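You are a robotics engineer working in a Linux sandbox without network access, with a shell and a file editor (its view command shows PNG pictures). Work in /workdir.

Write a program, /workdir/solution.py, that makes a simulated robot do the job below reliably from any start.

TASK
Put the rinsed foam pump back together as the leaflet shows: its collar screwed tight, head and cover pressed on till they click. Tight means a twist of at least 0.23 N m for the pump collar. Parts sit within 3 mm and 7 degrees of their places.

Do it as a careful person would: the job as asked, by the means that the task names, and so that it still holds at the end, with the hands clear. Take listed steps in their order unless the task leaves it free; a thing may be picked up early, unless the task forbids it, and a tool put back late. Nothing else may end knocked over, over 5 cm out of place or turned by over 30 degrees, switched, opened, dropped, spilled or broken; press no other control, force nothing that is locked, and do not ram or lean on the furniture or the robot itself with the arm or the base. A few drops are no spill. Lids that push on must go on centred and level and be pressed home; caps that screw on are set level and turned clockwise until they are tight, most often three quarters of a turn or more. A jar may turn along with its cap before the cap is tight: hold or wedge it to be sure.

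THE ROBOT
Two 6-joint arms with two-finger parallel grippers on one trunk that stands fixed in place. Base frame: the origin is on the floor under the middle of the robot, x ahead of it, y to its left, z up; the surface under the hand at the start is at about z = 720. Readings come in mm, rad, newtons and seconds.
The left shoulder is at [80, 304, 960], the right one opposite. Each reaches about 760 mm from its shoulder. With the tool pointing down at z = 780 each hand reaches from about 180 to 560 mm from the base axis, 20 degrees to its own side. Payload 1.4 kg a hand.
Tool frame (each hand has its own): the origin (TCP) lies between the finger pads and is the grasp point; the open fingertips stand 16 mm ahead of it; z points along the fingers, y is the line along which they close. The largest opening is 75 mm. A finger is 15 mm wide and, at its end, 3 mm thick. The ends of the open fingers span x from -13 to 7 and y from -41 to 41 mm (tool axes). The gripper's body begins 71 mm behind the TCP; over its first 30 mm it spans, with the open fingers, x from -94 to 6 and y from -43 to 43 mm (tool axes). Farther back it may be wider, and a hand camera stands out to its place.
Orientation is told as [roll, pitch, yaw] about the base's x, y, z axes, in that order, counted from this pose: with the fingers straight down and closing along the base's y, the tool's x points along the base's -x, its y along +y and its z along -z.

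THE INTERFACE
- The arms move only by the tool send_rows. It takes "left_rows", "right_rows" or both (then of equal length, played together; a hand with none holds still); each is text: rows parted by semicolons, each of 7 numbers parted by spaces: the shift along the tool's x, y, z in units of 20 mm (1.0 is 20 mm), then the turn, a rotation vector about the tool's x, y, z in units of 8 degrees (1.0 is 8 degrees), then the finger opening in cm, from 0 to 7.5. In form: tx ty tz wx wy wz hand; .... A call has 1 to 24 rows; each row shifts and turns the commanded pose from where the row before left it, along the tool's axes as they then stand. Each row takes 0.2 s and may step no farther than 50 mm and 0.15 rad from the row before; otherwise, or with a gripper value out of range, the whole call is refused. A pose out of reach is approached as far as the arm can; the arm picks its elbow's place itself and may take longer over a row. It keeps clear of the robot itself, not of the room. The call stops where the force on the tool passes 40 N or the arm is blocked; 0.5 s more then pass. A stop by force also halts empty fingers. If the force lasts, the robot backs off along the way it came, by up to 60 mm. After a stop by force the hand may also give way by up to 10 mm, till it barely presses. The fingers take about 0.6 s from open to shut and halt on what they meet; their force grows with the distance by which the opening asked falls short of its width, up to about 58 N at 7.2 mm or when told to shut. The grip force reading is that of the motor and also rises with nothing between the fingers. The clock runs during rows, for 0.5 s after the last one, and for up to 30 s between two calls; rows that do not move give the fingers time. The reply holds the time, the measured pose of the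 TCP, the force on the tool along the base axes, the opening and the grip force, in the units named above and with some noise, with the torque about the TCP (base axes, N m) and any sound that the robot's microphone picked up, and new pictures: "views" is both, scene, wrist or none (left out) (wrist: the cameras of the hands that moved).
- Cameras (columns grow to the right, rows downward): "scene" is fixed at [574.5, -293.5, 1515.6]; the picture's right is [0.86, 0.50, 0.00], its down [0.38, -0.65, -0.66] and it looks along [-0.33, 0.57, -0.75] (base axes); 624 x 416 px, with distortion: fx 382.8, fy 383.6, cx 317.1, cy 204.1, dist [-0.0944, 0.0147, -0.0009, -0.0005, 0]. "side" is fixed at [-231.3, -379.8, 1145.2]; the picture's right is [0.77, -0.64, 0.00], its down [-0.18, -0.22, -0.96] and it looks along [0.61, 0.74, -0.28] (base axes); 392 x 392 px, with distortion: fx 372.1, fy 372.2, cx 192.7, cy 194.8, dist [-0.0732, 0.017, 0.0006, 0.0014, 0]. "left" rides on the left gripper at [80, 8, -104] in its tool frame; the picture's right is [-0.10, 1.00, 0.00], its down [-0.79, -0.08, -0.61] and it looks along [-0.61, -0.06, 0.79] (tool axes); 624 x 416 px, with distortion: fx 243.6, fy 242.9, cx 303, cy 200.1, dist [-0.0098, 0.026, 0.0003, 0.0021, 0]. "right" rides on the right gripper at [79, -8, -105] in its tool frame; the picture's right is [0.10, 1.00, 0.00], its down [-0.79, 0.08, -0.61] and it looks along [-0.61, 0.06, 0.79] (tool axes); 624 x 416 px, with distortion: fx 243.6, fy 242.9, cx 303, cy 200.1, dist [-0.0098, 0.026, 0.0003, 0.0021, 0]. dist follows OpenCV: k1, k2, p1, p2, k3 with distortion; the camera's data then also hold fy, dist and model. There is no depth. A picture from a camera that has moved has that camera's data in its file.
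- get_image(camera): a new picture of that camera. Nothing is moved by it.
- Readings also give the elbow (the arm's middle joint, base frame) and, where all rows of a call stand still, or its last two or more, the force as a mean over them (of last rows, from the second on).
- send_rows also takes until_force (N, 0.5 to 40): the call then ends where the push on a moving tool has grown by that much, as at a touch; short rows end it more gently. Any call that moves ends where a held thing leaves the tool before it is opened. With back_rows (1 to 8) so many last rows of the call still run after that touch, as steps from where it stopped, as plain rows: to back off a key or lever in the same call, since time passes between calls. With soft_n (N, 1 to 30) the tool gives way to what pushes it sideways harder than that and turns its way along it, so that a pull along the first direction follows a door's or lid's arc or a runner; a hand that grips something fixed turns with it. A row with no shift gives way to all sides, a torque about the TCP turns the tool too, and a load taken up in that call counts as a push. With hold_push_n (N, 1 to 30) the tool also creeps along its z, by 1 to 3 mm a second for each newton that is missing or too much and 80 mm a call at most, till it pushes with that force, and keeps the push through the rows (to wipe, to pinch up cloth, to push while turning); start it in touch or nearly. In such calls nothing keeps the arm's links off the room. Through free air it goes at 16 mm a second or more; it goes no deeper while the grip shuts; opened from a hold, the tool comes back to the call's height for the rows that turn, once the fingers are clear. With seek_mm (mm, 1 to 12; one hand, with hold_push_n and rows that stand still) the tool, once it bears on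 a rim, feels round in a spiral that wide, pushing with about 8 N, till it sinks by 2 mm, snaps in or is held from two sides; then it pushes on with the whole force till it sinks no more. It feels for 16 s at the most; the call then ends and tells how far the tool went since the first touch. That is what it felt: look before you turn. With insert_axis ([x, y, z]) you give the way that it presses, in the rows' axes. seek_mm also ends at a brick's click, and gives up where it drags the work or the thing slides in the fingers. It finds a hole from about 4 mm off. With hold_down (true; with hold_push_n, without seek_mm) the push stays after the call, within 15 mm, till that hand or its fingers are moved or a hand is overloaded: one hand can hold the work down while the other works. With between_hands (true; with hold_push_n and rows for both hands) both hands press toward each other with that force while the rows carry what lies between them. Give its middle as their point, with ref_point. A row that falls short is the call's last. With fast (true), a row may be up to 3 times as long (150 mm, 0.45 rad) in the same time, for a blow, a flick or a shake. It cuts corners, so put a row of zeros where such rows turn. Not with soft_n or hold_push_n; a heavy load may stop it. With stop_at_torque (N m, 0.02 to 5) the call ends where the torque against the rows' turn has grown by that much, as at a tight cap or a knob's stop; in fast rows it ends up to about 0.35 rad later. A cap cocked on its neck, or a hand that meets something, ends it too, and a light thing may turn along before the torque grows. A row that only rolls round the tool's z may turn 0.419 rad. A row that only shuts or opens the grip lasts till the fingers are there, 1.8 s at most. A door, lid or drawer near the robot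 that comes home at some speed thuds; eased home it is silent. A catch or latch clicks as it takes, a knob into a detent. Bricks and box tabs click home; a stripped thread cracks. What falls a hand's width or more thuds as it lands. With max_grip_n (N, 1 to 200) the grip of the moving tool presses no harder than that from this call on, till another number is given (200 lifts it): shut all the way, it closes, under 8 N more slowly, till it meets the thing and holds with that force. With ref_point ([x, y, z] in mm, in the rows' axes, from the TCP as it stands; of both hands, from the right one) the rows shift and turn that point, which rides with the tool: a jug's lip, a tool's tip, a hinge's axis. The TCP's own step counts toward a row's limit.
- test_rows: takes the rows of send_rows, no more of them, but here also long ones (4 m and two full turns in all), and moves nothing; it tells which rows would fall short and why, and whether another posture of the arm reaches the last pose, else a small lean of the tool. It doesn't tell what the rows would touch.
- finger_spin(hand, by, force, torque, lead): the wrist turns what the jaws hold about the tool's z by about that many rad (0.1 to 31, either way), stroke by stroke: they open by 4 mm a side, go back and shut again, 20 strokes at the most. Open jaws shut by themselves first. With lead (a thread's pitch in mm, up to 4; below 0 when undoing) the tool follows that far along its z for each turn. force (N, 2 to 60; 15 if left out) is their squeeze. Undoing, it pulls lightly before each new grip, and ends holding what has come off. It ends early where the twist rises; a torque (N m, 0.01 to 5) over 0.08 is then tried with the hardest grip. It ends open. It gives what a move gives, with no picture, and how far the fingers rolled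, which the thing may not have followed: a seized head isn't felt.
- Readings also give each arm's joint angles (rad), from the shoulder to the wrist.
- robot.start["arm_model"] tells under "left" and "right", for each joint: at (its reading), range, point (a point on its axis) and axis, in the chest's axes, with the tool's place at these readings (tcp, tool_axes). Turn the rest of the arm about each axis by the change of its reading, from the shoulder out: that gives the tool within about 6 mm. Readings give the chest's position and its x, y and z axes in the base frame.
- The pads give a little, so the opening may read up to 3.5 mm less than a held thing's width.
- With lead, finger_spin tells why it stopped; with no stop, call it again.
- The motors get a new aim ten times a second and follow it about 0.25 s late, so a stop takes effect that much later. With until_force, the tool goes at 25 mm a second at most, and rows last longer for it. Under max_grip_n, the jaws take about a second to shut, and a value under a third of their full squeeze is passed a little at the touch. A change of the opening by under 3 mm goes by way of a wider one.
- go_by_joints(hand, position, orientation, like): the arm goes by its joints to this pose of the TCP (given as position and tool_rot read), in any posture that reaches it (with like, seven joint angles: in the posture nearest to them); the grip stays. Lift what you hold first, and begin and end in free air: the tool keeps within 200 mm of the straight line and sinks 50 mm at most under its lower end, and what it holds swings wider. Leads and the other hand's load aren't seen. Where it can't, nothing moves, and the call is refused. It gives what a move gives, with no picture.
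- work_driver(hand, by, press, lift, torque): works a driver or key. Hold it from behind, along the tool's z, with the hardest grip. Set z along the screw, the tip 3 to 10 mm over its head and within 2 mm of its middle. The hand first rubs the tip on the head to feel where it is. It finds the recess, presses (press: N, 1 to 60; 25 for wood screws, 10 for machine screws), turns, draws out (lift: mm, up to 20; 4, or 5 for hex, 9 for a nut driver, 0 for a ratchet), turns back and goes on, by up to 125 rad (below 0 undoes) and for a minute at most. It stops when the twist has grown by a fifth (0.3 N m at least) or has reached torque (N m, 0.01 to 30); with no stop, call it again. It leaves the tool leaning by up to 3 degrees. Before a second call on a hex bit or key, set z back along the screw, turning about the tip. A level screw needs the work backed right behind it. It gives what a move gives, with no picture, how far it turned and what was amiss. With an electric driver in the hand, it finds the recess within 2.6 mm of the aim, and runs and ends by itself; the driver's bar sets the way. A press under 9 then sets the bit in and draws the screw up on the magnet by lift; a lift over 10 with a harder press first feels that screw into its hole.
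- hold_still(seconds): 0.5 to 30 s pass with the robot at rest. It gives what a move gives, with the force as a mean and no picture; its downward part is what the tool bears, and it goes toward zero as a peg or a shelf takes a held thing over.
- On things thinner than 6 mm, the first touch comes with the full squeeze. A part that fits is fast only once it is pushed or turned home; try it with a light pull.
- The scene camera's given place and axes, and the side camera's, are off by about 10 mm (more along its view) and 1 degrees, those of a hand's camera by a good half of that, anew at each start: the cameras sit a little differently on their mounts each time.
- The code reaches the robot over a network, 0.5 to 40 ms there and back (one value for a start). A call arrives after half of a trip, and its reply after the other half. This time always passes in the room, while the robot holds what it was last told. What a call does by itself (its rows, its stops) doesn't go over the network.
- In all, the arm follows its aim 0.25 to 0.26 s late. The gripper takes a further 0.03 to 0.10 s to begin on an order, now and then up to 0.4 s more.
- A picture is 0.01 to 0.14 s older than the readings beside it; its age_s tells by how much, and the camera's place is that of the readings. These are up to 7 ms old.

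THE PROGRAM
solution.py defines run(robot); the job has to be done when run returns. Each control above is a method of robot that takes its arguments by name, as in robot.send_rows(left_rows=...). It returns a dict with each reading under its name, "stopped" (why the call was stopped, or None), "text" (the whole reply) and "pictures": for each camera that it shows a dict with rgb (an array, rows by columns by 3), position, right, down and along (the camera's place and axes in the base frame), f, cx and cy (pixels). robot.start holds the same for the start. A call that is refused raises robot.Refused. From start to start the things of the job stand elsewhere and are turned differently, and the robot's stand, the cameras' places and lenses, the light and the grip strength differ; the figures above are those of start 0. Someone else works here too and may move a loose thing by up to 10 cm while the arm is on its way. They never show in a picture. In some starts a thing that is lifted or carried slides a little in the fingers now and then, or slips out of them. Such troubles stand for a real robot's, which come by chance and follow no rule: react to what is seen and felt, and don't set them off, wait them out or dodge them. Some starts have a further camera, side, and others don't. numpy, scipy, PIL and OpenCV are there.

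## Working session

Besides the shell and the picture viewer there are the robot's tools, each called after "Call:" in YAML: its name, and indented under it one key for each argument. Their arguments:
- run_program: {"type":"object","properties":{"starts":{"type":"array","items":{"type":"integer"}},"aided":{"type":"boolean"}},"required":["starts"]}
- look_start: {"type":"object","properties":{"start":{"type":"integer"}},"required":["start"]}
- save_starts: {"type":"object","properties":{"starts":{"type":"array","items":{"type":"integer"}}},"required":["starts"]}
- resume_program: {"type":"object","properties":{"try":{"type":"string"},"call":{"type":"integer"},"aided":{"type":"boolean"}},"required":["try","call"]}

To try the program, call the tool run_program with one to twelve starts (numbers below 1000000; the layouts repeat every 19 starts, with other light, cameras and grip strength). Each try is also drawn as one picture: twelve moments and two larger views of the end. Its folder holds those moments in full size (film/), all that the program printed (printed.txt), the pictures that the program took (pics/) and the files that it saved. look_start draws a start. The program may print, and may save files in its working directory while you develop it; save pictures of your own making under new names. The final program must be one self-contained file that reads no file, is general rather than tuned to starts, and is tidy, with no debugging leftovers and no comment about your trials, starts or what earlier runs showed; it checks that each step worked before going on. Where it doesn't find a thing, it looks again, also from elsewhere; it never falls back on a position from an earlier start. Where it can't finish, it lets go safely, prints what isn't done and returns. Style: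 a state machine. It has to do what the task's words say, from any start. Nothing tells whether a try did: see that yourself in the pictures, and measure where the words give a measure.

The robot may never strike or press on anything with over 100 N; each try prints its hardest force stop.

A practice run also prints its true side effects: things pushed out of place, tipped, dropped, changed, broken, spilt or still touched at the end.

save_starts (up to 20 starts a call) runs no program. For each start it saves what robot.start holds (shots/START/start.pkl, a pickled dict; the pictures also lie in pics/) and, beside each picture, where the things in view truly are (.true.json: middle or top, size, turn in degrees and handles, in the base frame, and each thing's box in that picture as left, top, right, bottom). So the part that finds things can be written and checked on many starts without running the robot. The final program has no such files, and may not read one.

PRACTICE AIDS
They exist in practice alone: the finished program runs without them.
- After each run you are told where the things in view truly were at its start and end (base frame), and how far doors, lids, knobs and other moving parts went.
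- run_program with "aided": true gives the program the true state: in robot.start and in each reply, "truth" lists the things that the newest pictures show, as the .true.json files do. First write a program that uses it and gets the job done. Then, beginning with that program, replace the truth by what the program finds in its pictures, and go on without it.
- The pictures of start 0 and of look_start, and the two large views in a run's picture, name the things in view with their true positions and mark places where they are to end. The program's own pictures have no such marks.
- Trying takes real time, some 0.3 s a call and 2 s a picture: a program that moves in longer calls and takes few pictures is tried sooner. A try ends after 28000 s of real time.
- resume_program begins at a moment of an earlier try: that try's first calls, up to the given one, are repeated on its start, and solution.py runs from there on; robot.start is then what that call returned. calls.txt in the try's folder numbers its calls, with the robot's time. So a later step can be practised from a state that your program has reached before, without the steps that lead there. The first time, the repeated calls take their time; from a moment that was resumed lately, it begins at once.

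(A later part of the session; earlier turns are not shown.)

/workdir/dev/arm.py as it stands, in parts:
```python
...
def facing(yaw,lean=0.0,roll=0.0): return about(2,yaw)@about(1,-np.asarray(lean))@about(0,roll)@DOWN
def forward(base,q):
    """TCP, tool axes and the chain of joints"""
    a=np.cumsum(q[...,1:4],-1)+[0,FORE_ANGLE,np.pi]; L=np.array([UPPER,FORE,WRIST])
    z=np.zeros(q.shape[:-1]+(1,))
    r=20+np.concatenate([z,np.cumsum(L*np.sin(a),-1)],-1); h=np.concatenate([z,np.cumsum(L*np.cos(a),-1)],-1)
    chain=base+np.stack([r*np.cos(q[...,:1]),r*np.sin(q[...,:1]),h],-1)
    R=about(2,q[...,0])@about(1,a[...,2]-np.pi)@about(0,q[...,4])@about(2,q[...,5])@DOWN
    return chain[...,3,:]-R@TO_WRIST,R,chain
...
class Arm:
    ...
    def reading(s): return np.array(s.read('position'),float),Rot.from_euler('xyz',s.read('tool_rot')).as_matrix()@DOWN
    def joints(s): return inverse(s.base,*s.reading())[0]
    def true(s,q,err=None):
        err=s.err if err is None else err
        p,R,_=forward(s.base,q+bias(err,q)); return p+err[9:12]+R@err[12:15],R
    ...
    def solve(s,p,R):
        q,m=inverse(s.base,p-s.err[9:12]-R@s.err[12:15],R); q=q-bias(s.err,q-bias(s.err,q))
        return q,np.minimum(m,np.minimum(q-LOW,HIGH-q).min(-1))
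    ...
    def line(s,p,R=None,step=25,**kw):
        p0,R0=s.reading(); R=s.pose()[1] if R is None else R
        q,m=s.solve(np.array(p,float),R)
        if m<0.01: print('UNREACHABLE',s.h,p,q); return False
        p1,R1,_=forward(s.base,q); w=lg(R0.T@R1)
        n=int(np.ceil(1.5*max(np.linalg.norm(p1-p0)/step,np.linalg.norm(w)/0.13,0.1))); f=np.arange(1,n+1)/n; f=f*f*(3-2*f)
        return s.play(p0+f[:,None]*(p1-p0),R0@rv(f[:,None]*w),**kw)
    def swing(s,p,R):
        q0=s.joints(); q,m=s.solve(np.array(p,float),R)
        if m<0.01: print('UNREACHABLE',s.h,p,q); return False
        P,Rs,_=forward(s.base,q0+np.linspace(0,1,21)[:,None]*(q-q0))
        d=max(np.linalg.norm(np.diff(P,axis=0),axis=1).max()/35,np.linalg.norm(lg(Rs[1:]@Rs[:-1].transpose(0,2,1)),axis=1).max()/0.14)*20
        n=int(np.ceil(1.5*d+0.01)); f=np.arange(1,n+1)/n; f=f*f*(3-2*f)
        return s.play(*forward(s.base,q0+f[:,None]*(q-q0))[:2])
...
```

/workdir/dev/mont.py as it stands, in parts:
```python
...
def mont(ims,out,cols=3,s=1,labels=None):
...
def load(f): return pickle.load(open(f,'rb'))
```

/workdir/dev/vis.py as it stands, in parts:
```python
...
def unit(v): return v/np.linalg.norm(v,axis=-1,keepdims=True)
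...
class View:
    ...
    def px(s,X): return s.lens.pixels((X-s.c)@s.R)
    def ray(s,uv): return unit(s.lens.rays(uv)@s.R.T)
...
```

View /workdir/pics/m.png

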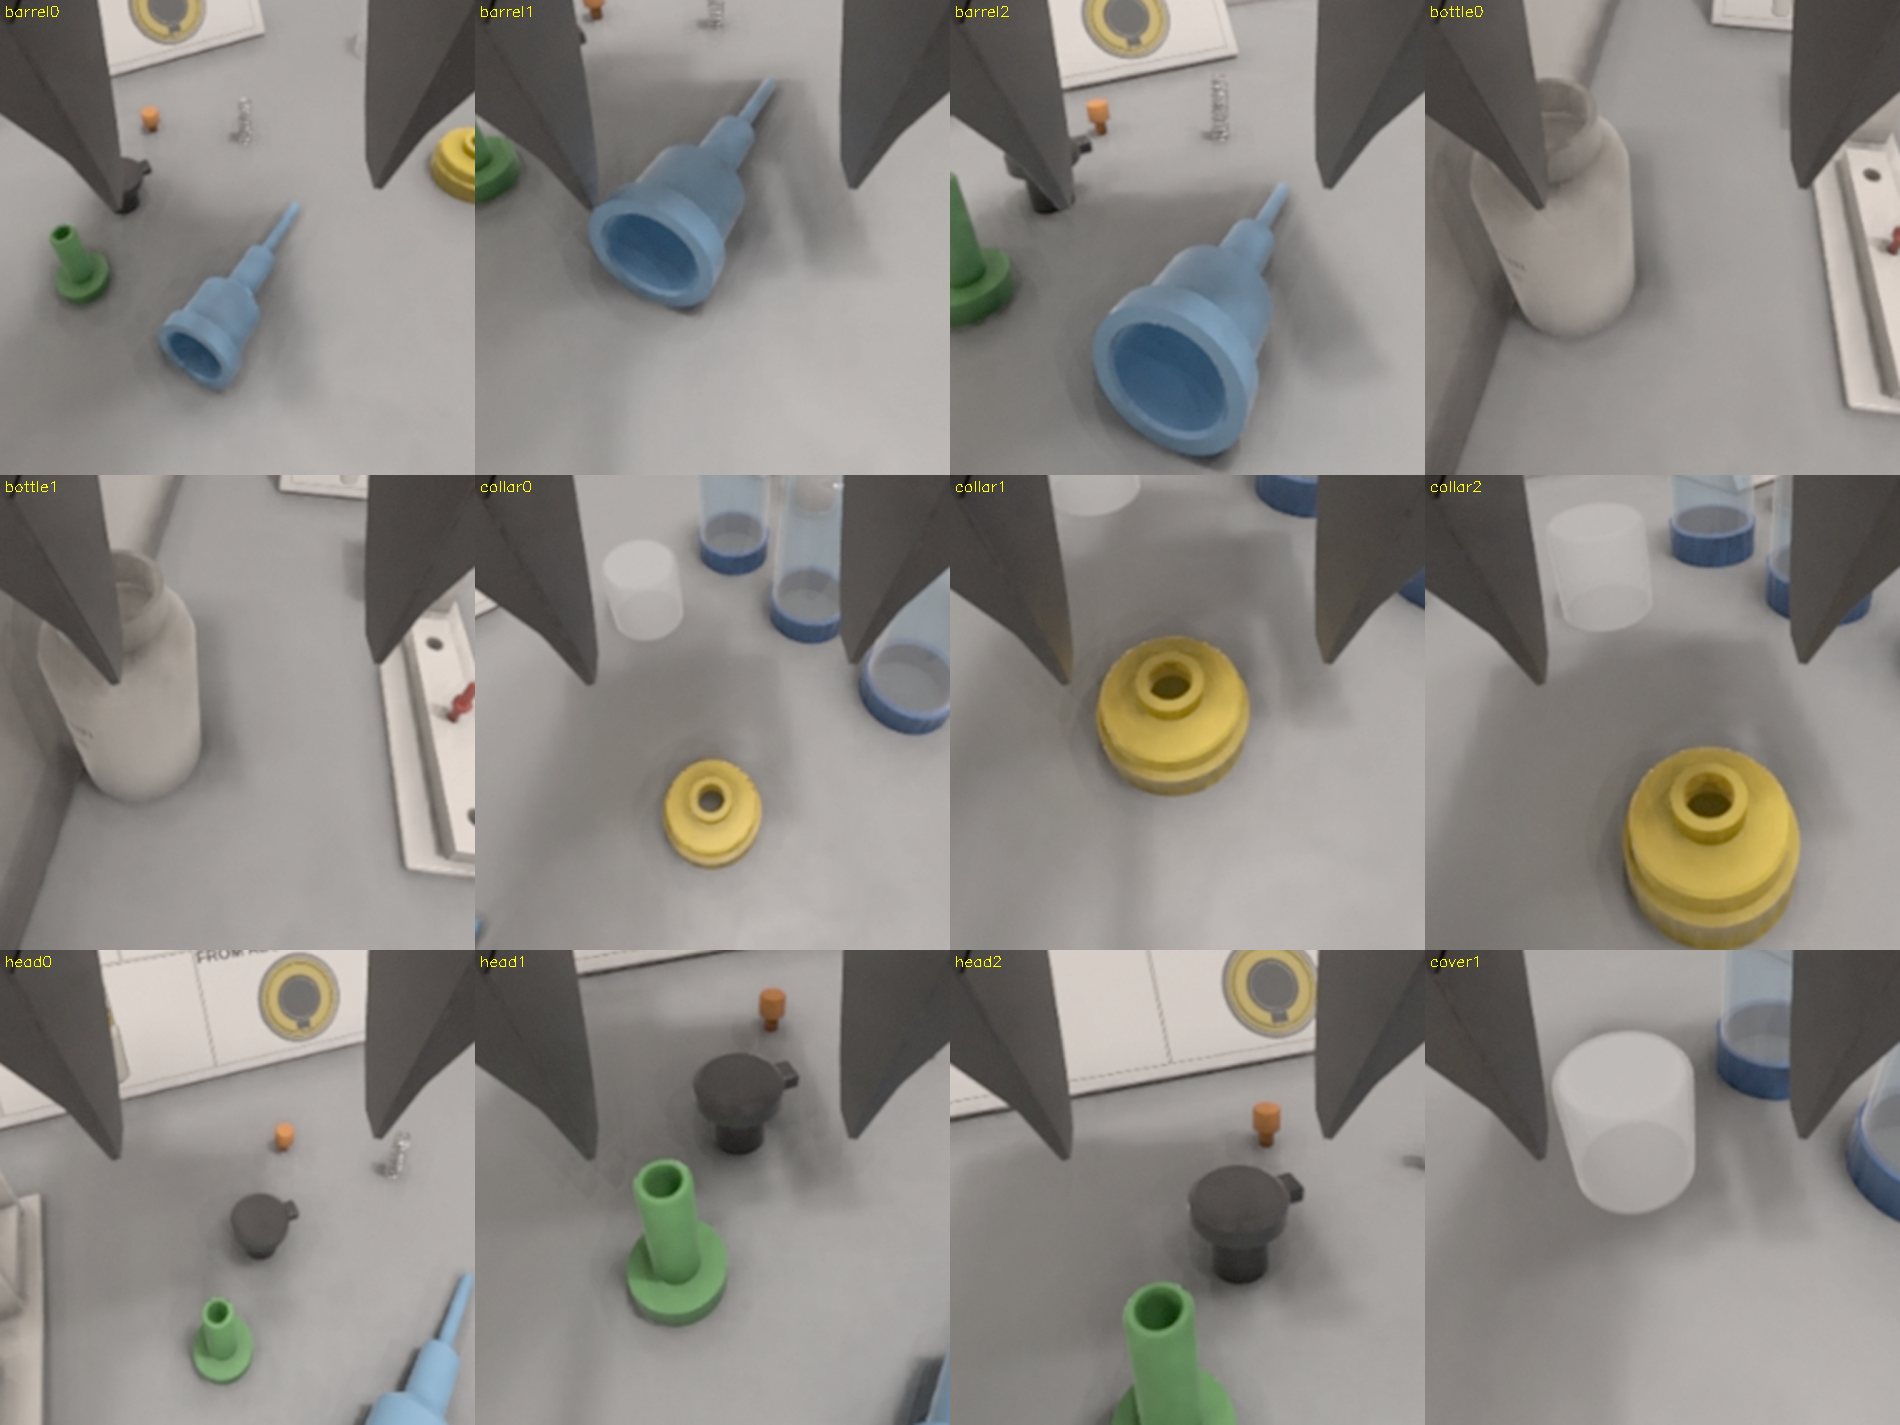

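```bash
cd /workdir/dev; cat > /tmp/t.py <<'E'
import json,glob,sys
s=int(sys.argv[1]); th={}
for f in glob.glob(f'/workdir/shots/{s}/pics/*.true.json'):
    for t in json.load(open(f))['things']: th[t['name']]=t
for k,t in th.items(): print({a:b for a,b in t.items() if a not in('box',)})
E
python3 /tmp/t.py 13; python3 -c "
import pickle,numpy as np
np.set_printoptions(suppress=True,precision=2,linewidth=200)
print(pickle.load(open('/workdir/dev/E.pkl','rb')))"; cat errfit2.py
```

```text
{'name': 'pump bottle', 'centre': [230.0, 228.0, 779.0], 'size': [58.0, 58.0, 118.0], 'yaw': 161.0, 'tilt': 0, 'foot_top_z': [720.0, 838.0]}
{'name': 'pump barrel', 'centre': [400.0, 55.0, 732.0], 'size': [38.0, 38.0, 114.0], 'yaw': -56.0, 'tilt': 80, 'foot_top_z': [699.0, 765.0]}
{'name': 'pump spring', 'centre': [331.0, 457.0, 738.0], 'size': [10.0, 10.0, 36.0], 'yaw': 136.0, 'tilt': 0, 'foot_top_z': [720.0, 756.0]}
{'name': 'valve pin', 'centre': [272.0, 333.0, 748.0], 'size': [10.0, 10.0, 46.0], 'yaw': -86.0, 'tilt': 0, 'foot_top_z': [725.0, 771.0]}
{'name': 'pump piston', 'centre': [331.0, 152.0, 743.0], 'size': [27.0, 27.0, 47.0], 'yaw': 58.0, 'tilt': 0, 'foot_top_z': [720.0, 767.0]}
{'name': 'foam mesh', 'centre': [339.0, 267.0, 730.0], 'size': [12.0, 12.0, 20.0], 'yaw': -160.0, 'tilt': 0, 'foot_top_z': [720.0, 740.0]}
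{'name': 'pump collar', 'centre': [270.0, 16.0, 735.0], 'size': [51.0, 51.0, 30.0], 'yaw': 43.0, 'tilt': 0, 'foot_top_z': [720.0, 750.0]}
{'name': 'pump head', 'centre': [218.0, 119.0, 734.0], 'size': [31.0, 36.0, 29.0], 'yaw': 162.0, 'tilt': 0, 'foot_top_z': [720.0, 749.0]}
{'name': 'pump cover', 'centre': [453.0, 211.0, 747.0], 'size': [52.0, 52.0, 54.0], 'yaw': -68.0, 'tilt': 0, 'foot_top_z': [720.0, 774.0]}
{'name': 'parts holder', 'centre': [317.0, 336.0, 762.0], 'size': [60.0, 230.0, 84.0], 'yaw': -86.0, 'tilt': 0, 'foot_top_z': [720.0, 804.0]}
{'name': 'filter housing', 'centre': [481.0, -145.0, 785.0], 'size': [58.0, 58.0, 130.0], 'yaw': -90.0, 'tilt': 0, 'foot_top_z': [720.0, 850.0]}
{'name': 'sediment cartridge', 'centre': [305.0, -240.0, 777.0], 'size': [37.0, 37.0, 115.0], 'yaw': -90.0, 'tilt': 0, 'foot_top_z': [720.0, 835.0]}
{'name': 'drip grid', 'centre': [227.0, -200.0, 733.0], 'size': [70.0, 41.0, 26.0], 'yaw': -90.0, 'tilt': 0, 'foot_top_z': [720.0, 746.0]}
{'name': 'carbon cartridge', 'centre': [393.0, -240.0, 777.0], 'size': [37.0, 37.0, 115.0], 'yaw': -90.0, 'tilt': 0, 'foot_top_z': [720.0, 835.0]}
{(0, 'left'): array([-1.09, -1.45,  2.58, -6.69,  1.92, -5.3 ,  1.1 , -2.6 ,  4.19, -9.91, -0.85, -4.1 , -1.52, -0.  , -7.17]), (0, 'right'): array([ 0.  ,  2.57, -0.61,  4.87, -3.46,  1.91, -0.41,  1.18,  1.51, 12.04,  6.45, -1.94,  0.68,  0.16, -6.34]), (13, 'left'): array([-0.09, -0.96,  0.51, -1.9 ,  1.64, -1.72,  0.43, -0.46,  4.59, -4.94, -2.57,  0.4 , -1.18,  0.83, -1.48]), (13, 'right'): array([  0.8 ,  -1.43,   0.74,  -0.11,  -5.18,   3.32,   1.14,   0.24,   0.4 ,   0.01,   6.82, -12.73,  -0.59,   0.34, -11.46])}
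import sys; sys.path.insert(0,'/workdir/dev')
from errs import *; import arm
D=load('/workdir/dev/errs.pkl'); E={}
for s in (0,13):
  for h in ('left','right'):
    A=arm.Arm(None,h,{}); ds=[d for d in D if d['s']==s and d['h']==h]
    c,Rc=NOM[h]; m=M[(s,h)]; c=c+m[:3]; Rc=Rc@rv(m[3:]/100)
    Q=np.array([arm.inverse(A.base,d['p'],d['R'])[0] for d in ds]); sg=A.side
    print('ik check',np.abs(Q*[-sg,1,1,1,sg,sg]+[0,0,np.pi/2,np.pi/2,np.pi/2,0]-[d['q'] for d in ds]).max(0)*1000)
    Li=np.array([np.linalg.inv(np.linalg.cholesky(d['cov']*0.3+np.diag([.3,.3,.3,.01,.01,.01]))) for d in ds])
    def res(x):
        p,R=A.true(Q,x); e=np.c_[p+R@c-[d['c'] for d in ds],lg(R@Rc@np.array([d['Rv'].T for d in ds]))*100]
        return np.r_[(Li@e[...,None]).ravel(),x/([4]*6+[2]*3+[10]*3+[1]*3)]
    so=least_squares(res,np.zeros(15),loss='cauchy'); E[s,h]=so.x; print(s,h,so.cost,so.x)
pickle.dump(E,open('/workdir/dev/E.pkl','wb'))
```

View /workdir/runs/006_start13/film.png

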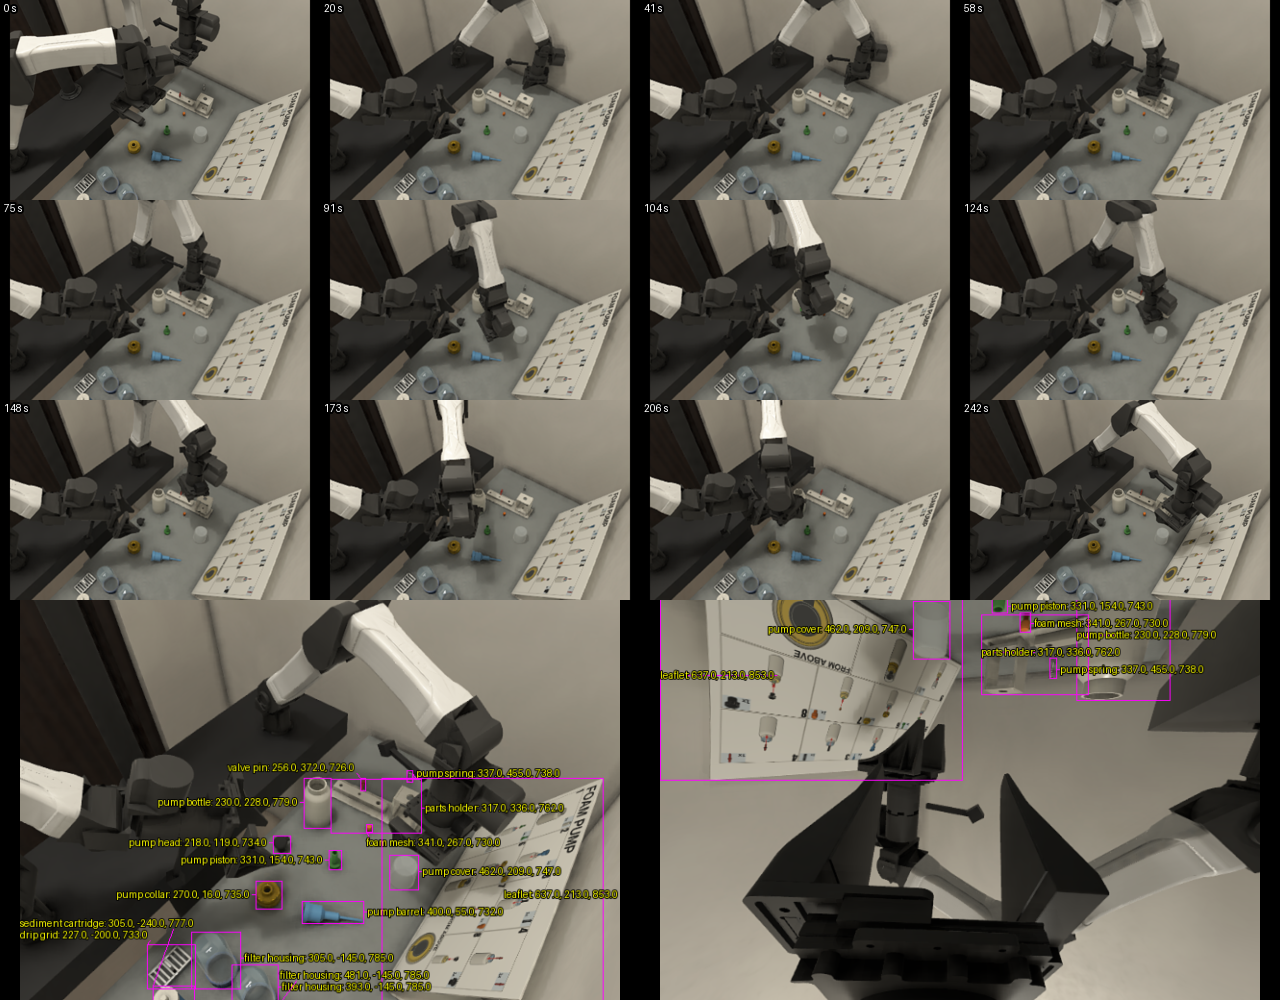

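```bash
cd /workdir/dev; cat > /tmp/t.py <<'E'
import json,glob,sys,numpy as np,cv2
ims=[]
for s in range(19):
    th={}
    for f in glob.glob(f'/workdir/shots/{s}/pics/*.true.json'):
        for t in json.load(open(f))['things']: th[(t['name'],tuple(t['centre']))]=t
    L=[t for t in th.values() if t['name']=='leaflet']; H=[t for t in th.values() if t['name']=='filter housing']; P=[t for t in th.values() if t['name']=='parts holder']
    print(s,[(t['centre'],t['yaw']) for t in L],'H',min([t['centre'][:2] for t in H]) if H else None,'holder',[(t['centre'][:2],t['yaw']) for t in P])
    im=np.full((450,400,3),255,np.uint8); f=lambda p:(int((600-p[1])*0.45),int((800-p[0])*0.55))
    f=lambda p:(int((580-p[1])*0.45),int((900-p[0])*0.45))
    for t in th.values():
        c=t['centre']; n=t['name'].split()[-1]; y=np.radians(t['yaw'])
        col=dict(bottle=(0,0,0),barrel=(255,128,0),spring=(128,128,128),pin=(0,0,255),piston=(0,160,0),mesh=(0,128,255),collar=(0,200,200),head=(80,0,80),cover=(200,160,160)).get(n,(180,180,180))
        if n in('holder','leaflet','grid') or t['size'][0]>65:
            a=np.array([np.cos(y),np.sin(y)])*t['size'][0]/2; b=np.array([-np.sin(y),np.cos(y)])*t['size'][1]/2
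            cv2.polylines(im,[np.array([f(c[:2]+i*a+j*b) for i,j in((1,1),(1,-1),(-1,-1),(-1,1))])],True,col)
        elif t['tilt']>45:
            a=np.array([np.sin(y),-np.cos(y)])*t['size'][2]/2; cv2.line(im,f(c[:2]-a),f(c[:2]+a),col,2); cv2.circle(im,f(c[:2]+a*0.7),int(t['size'][0]*0.22),col,-1)
        else: cv2.circle(im,f(c),max(2,int(t['size'][0]*0.225)),col,-1)
    for b in((60,300),(60,-300)): cv2.circle(im,f(b),4,(0,0,0),1); cv2.circle(im,f(b),int(440*.45),(220,220,220),1)
    cv2.putText(im,str(s),(5,70),0,0.7,(0,0,0),2); cv2.rectangle(im,(0,50),(399,399),(0,0,0)); ims.append(im[50:400])
ims.append(ims[0]*0)
cv2.imwrite('/workdir/pics/m.png',np.vstack([np.hstack(ims[i:i+5]) for i in range(0,20,5)]))
E
python3 /tmp/t.py
```

```text
0 [] H [305.0, -145.0] holder [([371.0, 351.0], -91.0)]
1 [] H [305.0, -145.0] holder [([314.0, 320.0], -90.0)]
2 [] H [305.0, -145.0] holder [([394.0, 372.0], -80.0)]
3 [] H [355.0, -145.0] holder [([356.0, 310.0], -87.0)]
4 [] H [255.0, -145.0] holder [([315.0, 335.0], -90.0)]
5 [] H None holder [([312.0, 333.0], -87.0)]
6 [] H [305.0, -145.0] holder [([365.0, 335.0], -90.0)]
7 [] H [305.0, -145.0] holder [([308.0, 321.0], -79.0)]
8 [] H [305.0, -195.0] holder [([369.0, 322.0], -102.0)]
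9 [([591.0, 193.0, 853.0], -88.0)] H [255.0, -195.0] holder [([330.0, 274.0], -88.0)]
10 [] H None holder [([385.0, 318.0], -90.0)]
11 [] H [305.0, -145.0] holder [([372.0, 353.0], -82.0)]
12 [] H [255.0, -245.0] holder [([336.0, 237.0], -91.0)]
13 [] H [305.0, -145.0] holder [([317.0, 336.0], -86.0)]
14 [] H [355.0, -145.0] holder [([408.0, 371.0], -78.0)]
15 [] H [305.0, -145.0] holder [([366.0, 328.0], -84.0)]
16 [] H [255.0, -145.0] holder [([302.0, 349.0], -89.0)]
17 [] H [305.0, -145.0] holder [([377.0, 313.0], -87.0)]
18 [([571.0, 207.0, 853.0], -89.0)] H [255.0, -195.0] holder [([284.0, 324.0], -108.0)]
```

View /workdir/pics/m.png

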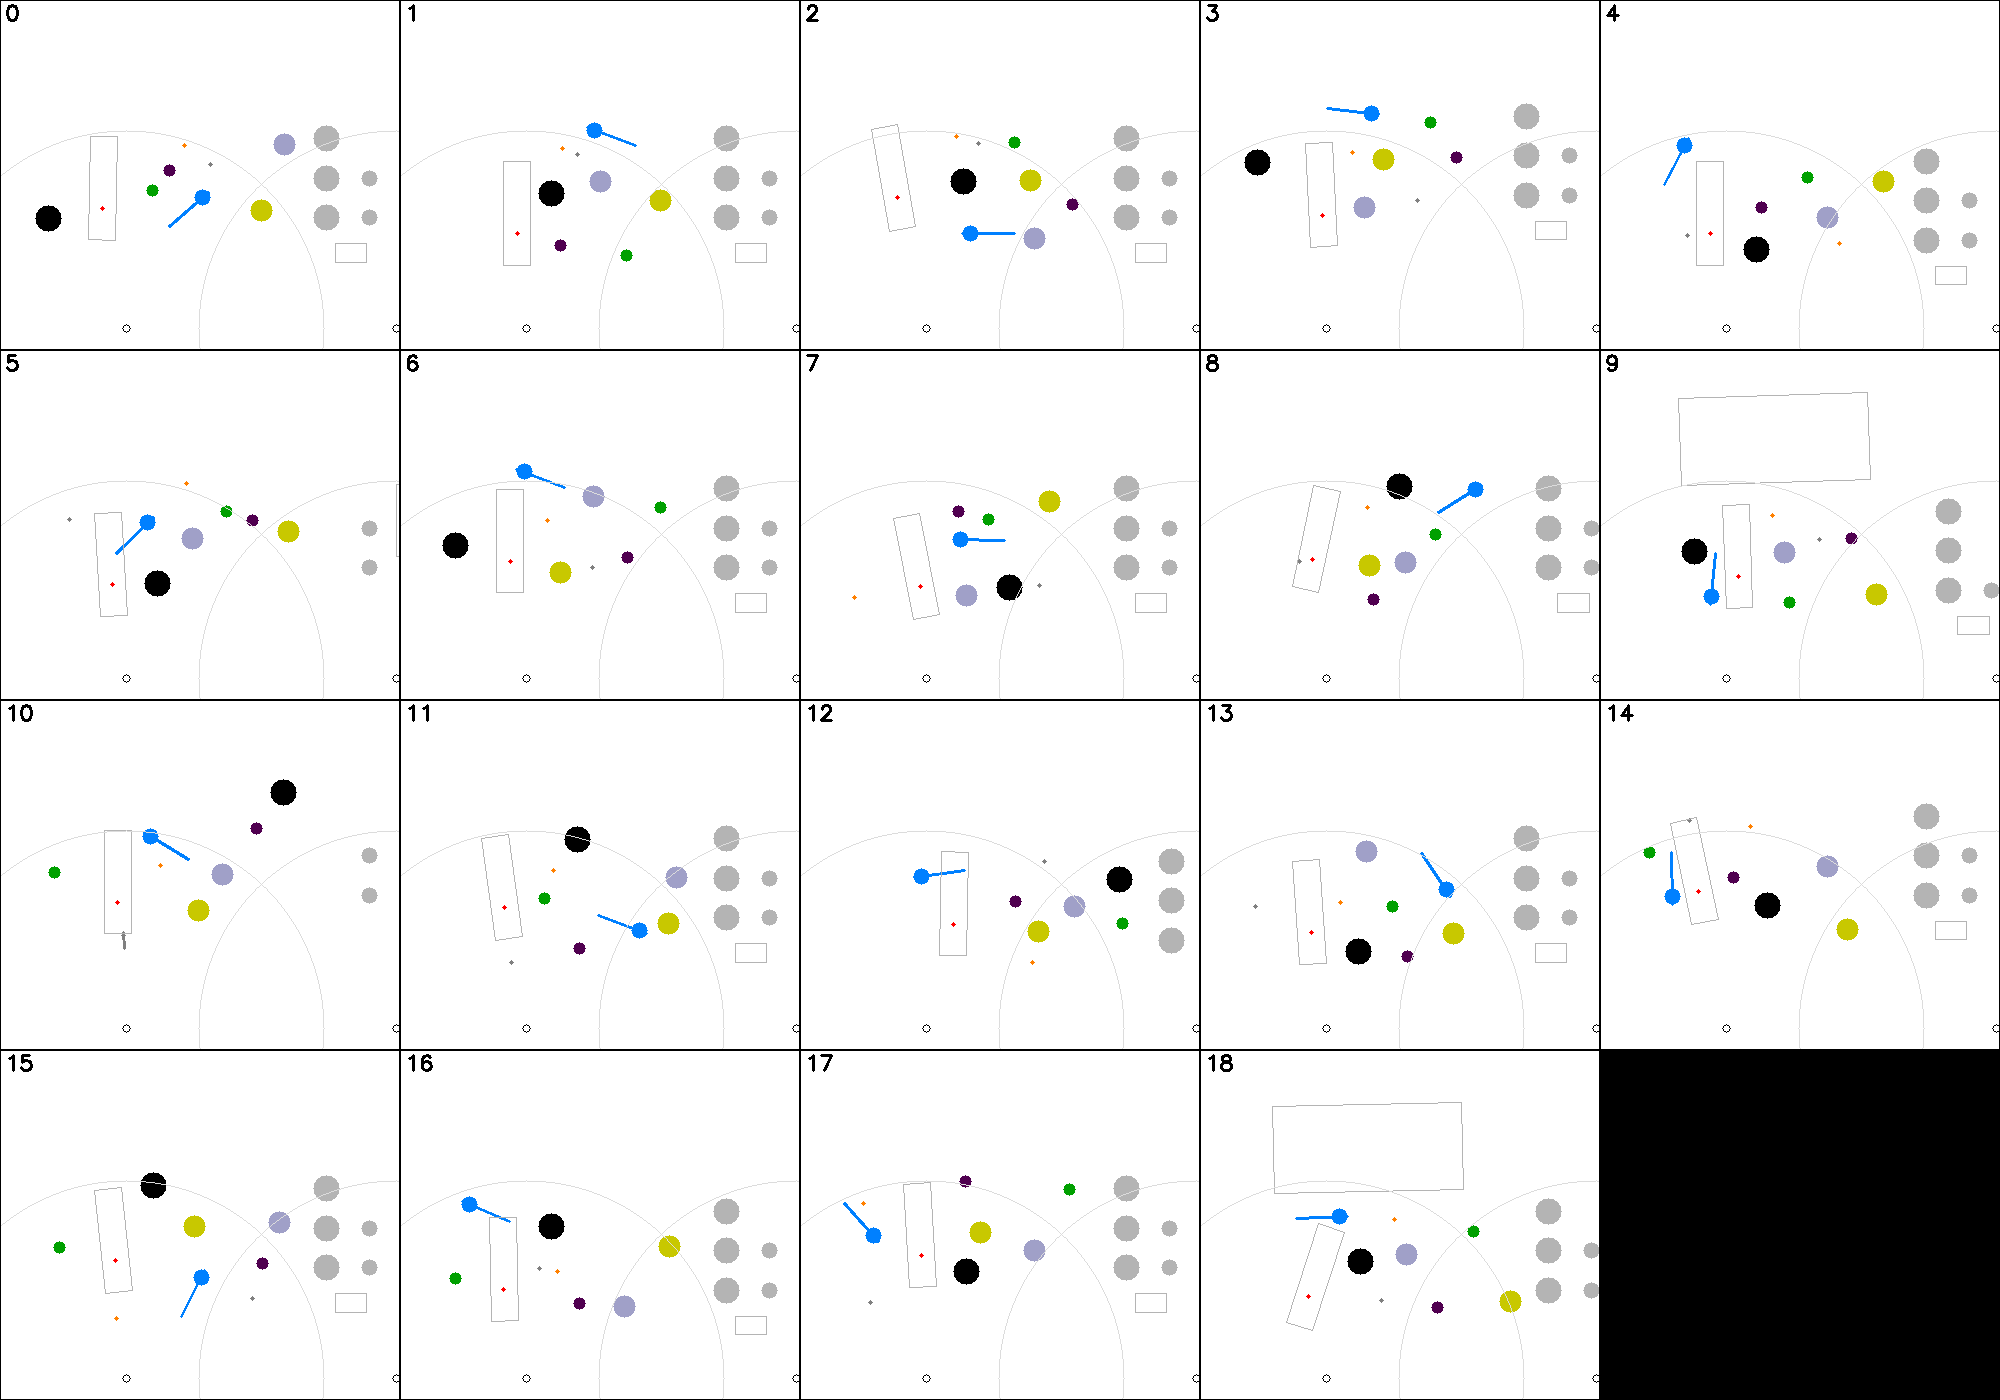

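```bash
cd /workdir/dev; cat > /tmp/t.py <<'E'
import sys; sys.path.insert(0,'/workdir/dev')
from vis import *; from mont import *
ims=[];lab=[]
def box(im,v,lo,hi,col,k):
    import itertools
    C=np.array(list(itertools.product(*zip(lo,hi))),float)
    for i in range(8):
        for j in range(i):
            if (C[i]!=C[j]).sum()==1:
                X=C[i]+np.linspace(0,1,40)[:,None]*(C[j]-C[i]); Y=(X-v.c)@v.R; X=X[Y[:,2]>0.55*np.linalg.norm(Y,axis=1)]
                if len(X)>1: cv2.polylines(im,[((v.px(X)+.5)*k).astype(np.int32)],False,col,1)
for s in (0,1,2,5,9,13):
    p=load(f'/workdir/shots/{s}/start.pkl')['pictures']['scene']; v=View(p,p['position'],np.array([p['right'],p['down'],p['along']]).T)
    im=cv2.resize((255*(p['rgb'][:,:,::-1]/255.)**0.5).astype(np.uint8),None,fx=1,fy=1)
    box(im,v,(-100,-420,850),(125,420,895),(0,255,0),1); ims.append(im); lab.append(s)
mont(ims,'/workdir/pics/m.png',3,1,lab)
E
python3 /tmp/t.py
```

```text
(no output)
```

View /workdir/pics/m.png

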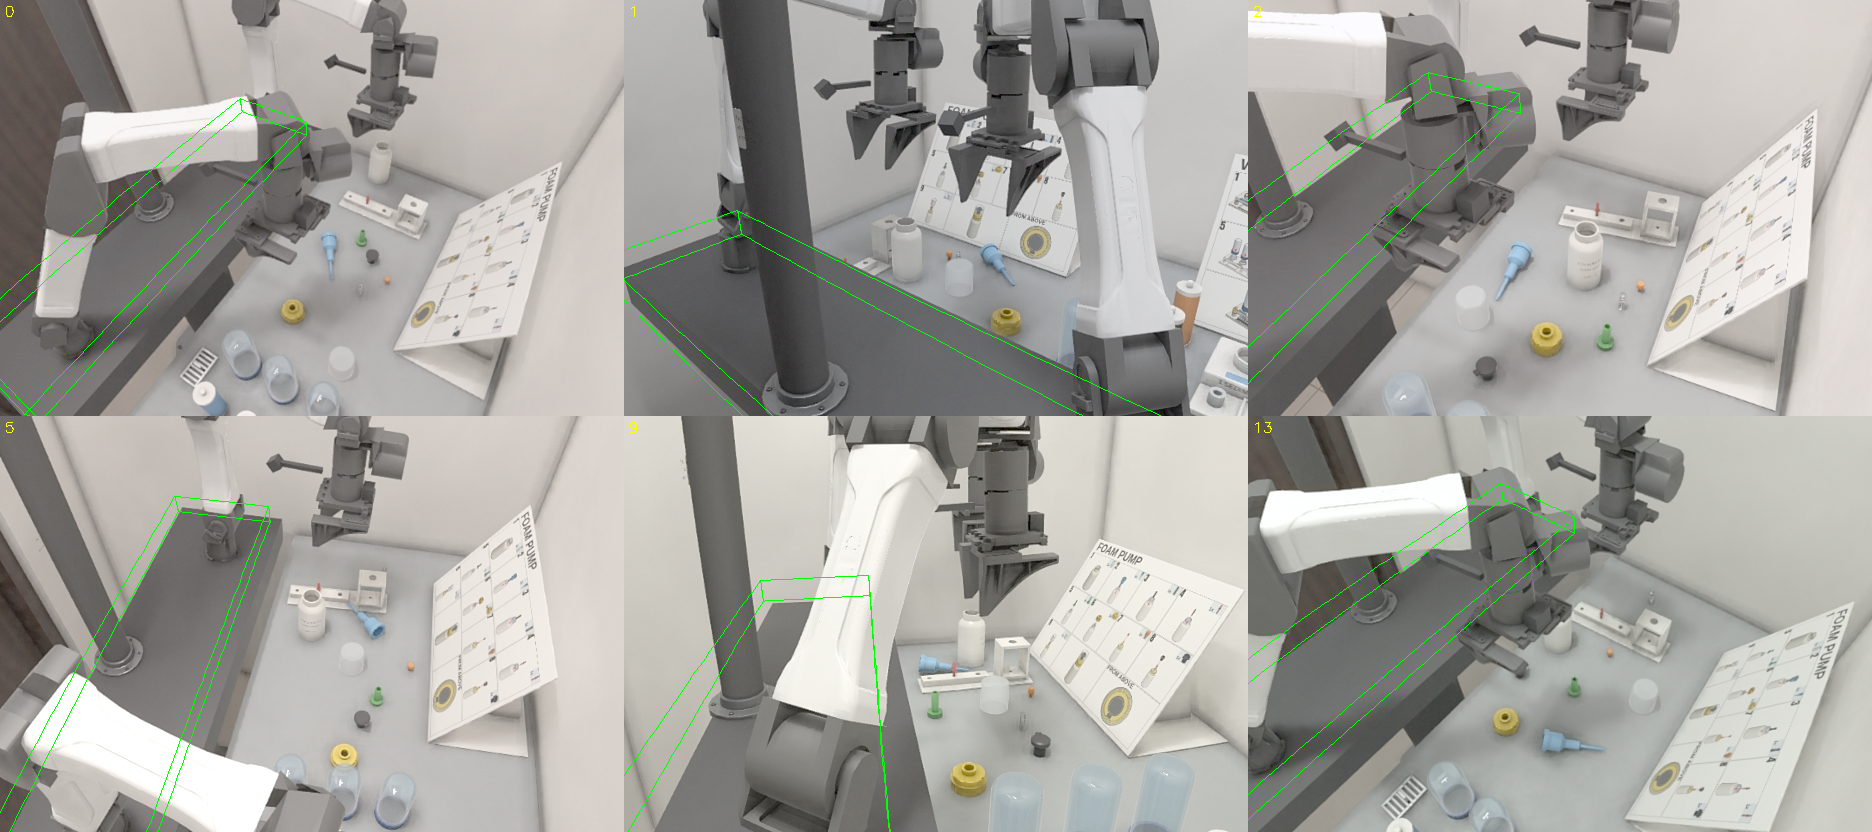

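```bash
cd /workdir/dev; cat > /tmp/t.py <<'E'
import sys; sys.path.insert(0,'/workdir/dev')
from vis import *; from mont import *; import arm
np.set_printoptions(suppress=True,precision=1)
def V(s):
    p=load(f'/workdir/shots/{s}/start.pkl')['pictures']['scene']; return View(p,p['position'],np.array([p['right'],p['down'],p['along']]).T)
def tri(obs):
    A=np.zeros((3,3)); b=np.zeros(3)
    for s,uv in obs:
        v=V(s); d=v.ray(np.array(uv,float)); M=np.eye(3)-np.outer(d,d); A+=M; b+=M@v.c
    X=np.linalg.solve(A,b); print(X,[V(s).px(X)-uv for s,uv in obs])
tri([(5,(282,104)),(13,(330,127)),(2,(280,139)),(9,(253,191))])
ims=[];lab=[]
for s in (1,2,5,9,13,0):
    st=load(f'/workdir/shots/{s}/start.pkl'); v=V(s); k=2
    im=cv2.resize((255*(v.raw[:,:,::-1]/255.)**0.5).astype(np.uint8),None,fx=k,fy=k)
    for h in ('left','right'):
        A=arm.Arm(None,h,{'r':st}); p,R,ch=arm.forward(A.base,A.joints())
        S=[(p+R@[-44,0,z],38) for z in(-105,-135,-166)]+[(p+R@[86,8*A.side,-114],19)]+[(p+R@[x,8*A.side,-114],7) for x in (10,30,50,70)]+[(ch[2],42),(ch[3],40)]
        out=unit((ch[3]-A.base)*[1,1,0]); S+=[(ch[3]+out*45,38)]
        for c,r in S:
            d=np.linalg.norm(c-v.c); cv2.circle(im,tuple(((v.px(c)+.5)*k).astype(int)),int(r*v.lens.f[0]/d*k),(0,255,0))
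    u=(v.px(arm.Arm(None,'left',{'r':st}).reading()[0]+[0,0,100])*k).astype(int); x0=np.clip(u[0]-300,0,624*k-600); y0=np.clip(u[1]-200,0,416*k-560)
    ims.append(im[y0:y0+560,x0:x0+600]); lab.append(s)
mont(ims,'/workdir/pics/m.png',3,1,lab)
E
python3 /tmp/t.py
```

```text
[141.8 426.9 818.9] [array([-3.8, 10.7]), array([3.5, 1.4]), array([  1.7, -12.8]), array([0.7, 0.2])]
```

View /workdir/pics/m.png

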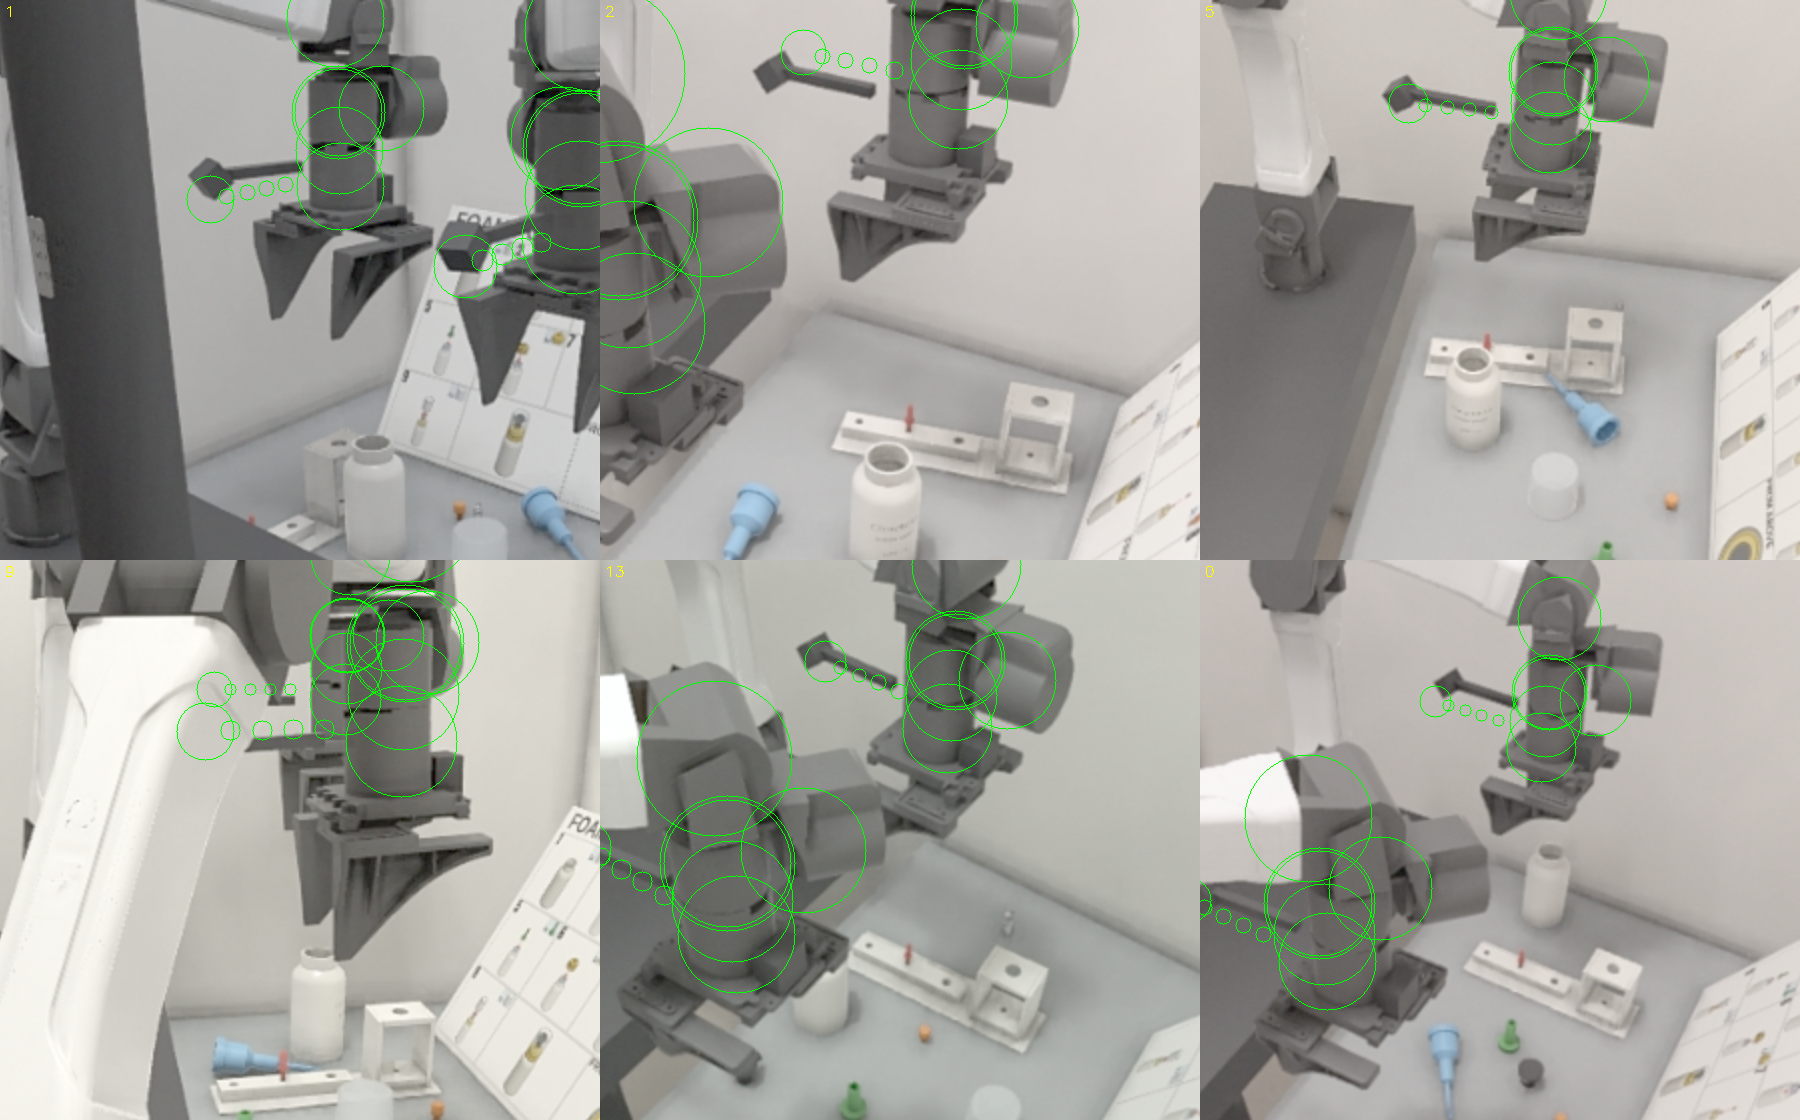

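```bash
cd /workdir; cat > solution.py <<'E'
import sys; sys.path.insert(0,'/workdir/dev')
from arm import *; import pickle
SURVEY={'left':[(290,340,950,0,0,0),(400,330,930,0.3,0.1,0),(420,200,930,-0.3,0.15,0),(330,200,930,0.9,0,0),(240,300,930,-0.1,-0.25,0.3),(350,200,930,-1.7,0,0),(400,130,980,-0.5,0.6,0),(340,40,950,-0.9,0.2,-0.3),(260,120,930,-0.2,-0.2,0)],
 'right':[(280,20,940,0.2,0,0),(330,30,950,0.9,0.15,0.3),(380,130,990,1.1,0.8,0),(350,-50,940,1.9,0,0),(420,-50,940,0.4,0.2,0),(300,-120,950,0.7,0.3,-0.3),(260,-100,940,0.1,-0.2,0)]}
def run(robot):
    sh={'r':robot.start}; L=Arm(robot,'left',sh); R=Arm(robot,'right',sh); out=[dict(robot.start)]
    L.g=R.g=0
    for A in (R,L):
        for x,y,z,a,b,c in SURVEY[A.h]:
            A.swing([x,y,z],facing(a,b,c))
            sh['r']=r=robot.send_rows(**{A.h+'_rows':'0 0 0 0 0 0 0'},views='wrist'); out.append(dict(r))
        A.swing([230,330*A.side,980],facing(0))
    pickle.dump(out,open('survey.pkl','wb'))
E
cd dev; python3 - <<'E'
import sys; sys.path.insert(0,'/workdir')
from arm import *; import solution
np.set_printoptions(suppress=True,precision=2)
for h,l in solution.SURVEY.items():
    A=Arm(None,h,{})
    for x,y,z,a,b,c in l+[(230,330*A.side,980,0,0,0)]: print(h,*A.solve(np.array([x,y,z],float),facing(a,b,c)))
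E
```

```text
left [ 0.14  0.03  0.35 -0.37 -0.   -0.14] 0.3392110726177835
left [ 0.1   0.35  0.03 -0.48  0.02  0.2 ] 0.4403765156060757
left [-0.27  0.43 -0.09 -0.49 -0.   -0.03] 0.4574455713525941
left [-0.22  0.14  0.3  -0.44 -0.    1.12] 0.40927148853109363
left [-0.22  0.09  0.47 -0.27  0.27  0.12] 0.2398166090006181
left [-0.47  0.19  0.24 -0.43 -0.   -1.23] 0.3999118770128973
left [-0.46  0.04  0.29 -0.92 -0.02 -0.04] 0.8869848049600189
left [-0.63  0.49 -0.22 -0.37 -0.34 -0.28] 0.3386984706789371
left [-0.62  0.32  0.13 -0.27 -0.08  0.41] 0.235380466634845
left [ 0.14 -0.21  0.45 -0.23 -0.   -0.14] 0.19629985820814802
right [ 0.9   0.6  -0.37 -0.23 -0.   -0.7 ] 0.19660556678797317
right [ 0.78  0.7  -0.56 -0.25  0.32  0.13] 0.21490234352952234
right [ 0.9   0.49 -0.24 -1.04  0.14  0.14] 0.7950362465675955
right [ 0.81  0.51 -0.23 -0.28 -0.    1.09] 0.2446245746630709
right [ 0.6   0.66 -0.48 -0.37 -0.04 -0.2 ] 0.3385928818457039
right [ 0.81  0.03  0.36 -0.66 -0.33 -0.11] 0.6215210691636611
right [ 0.65  0.34  0.06 -0.23  0.1  -0.54] 0.19878747176865044
right [-0.14 -0.21  0.45 -0.23 -0.    0.14] 0.19629985820814802
```

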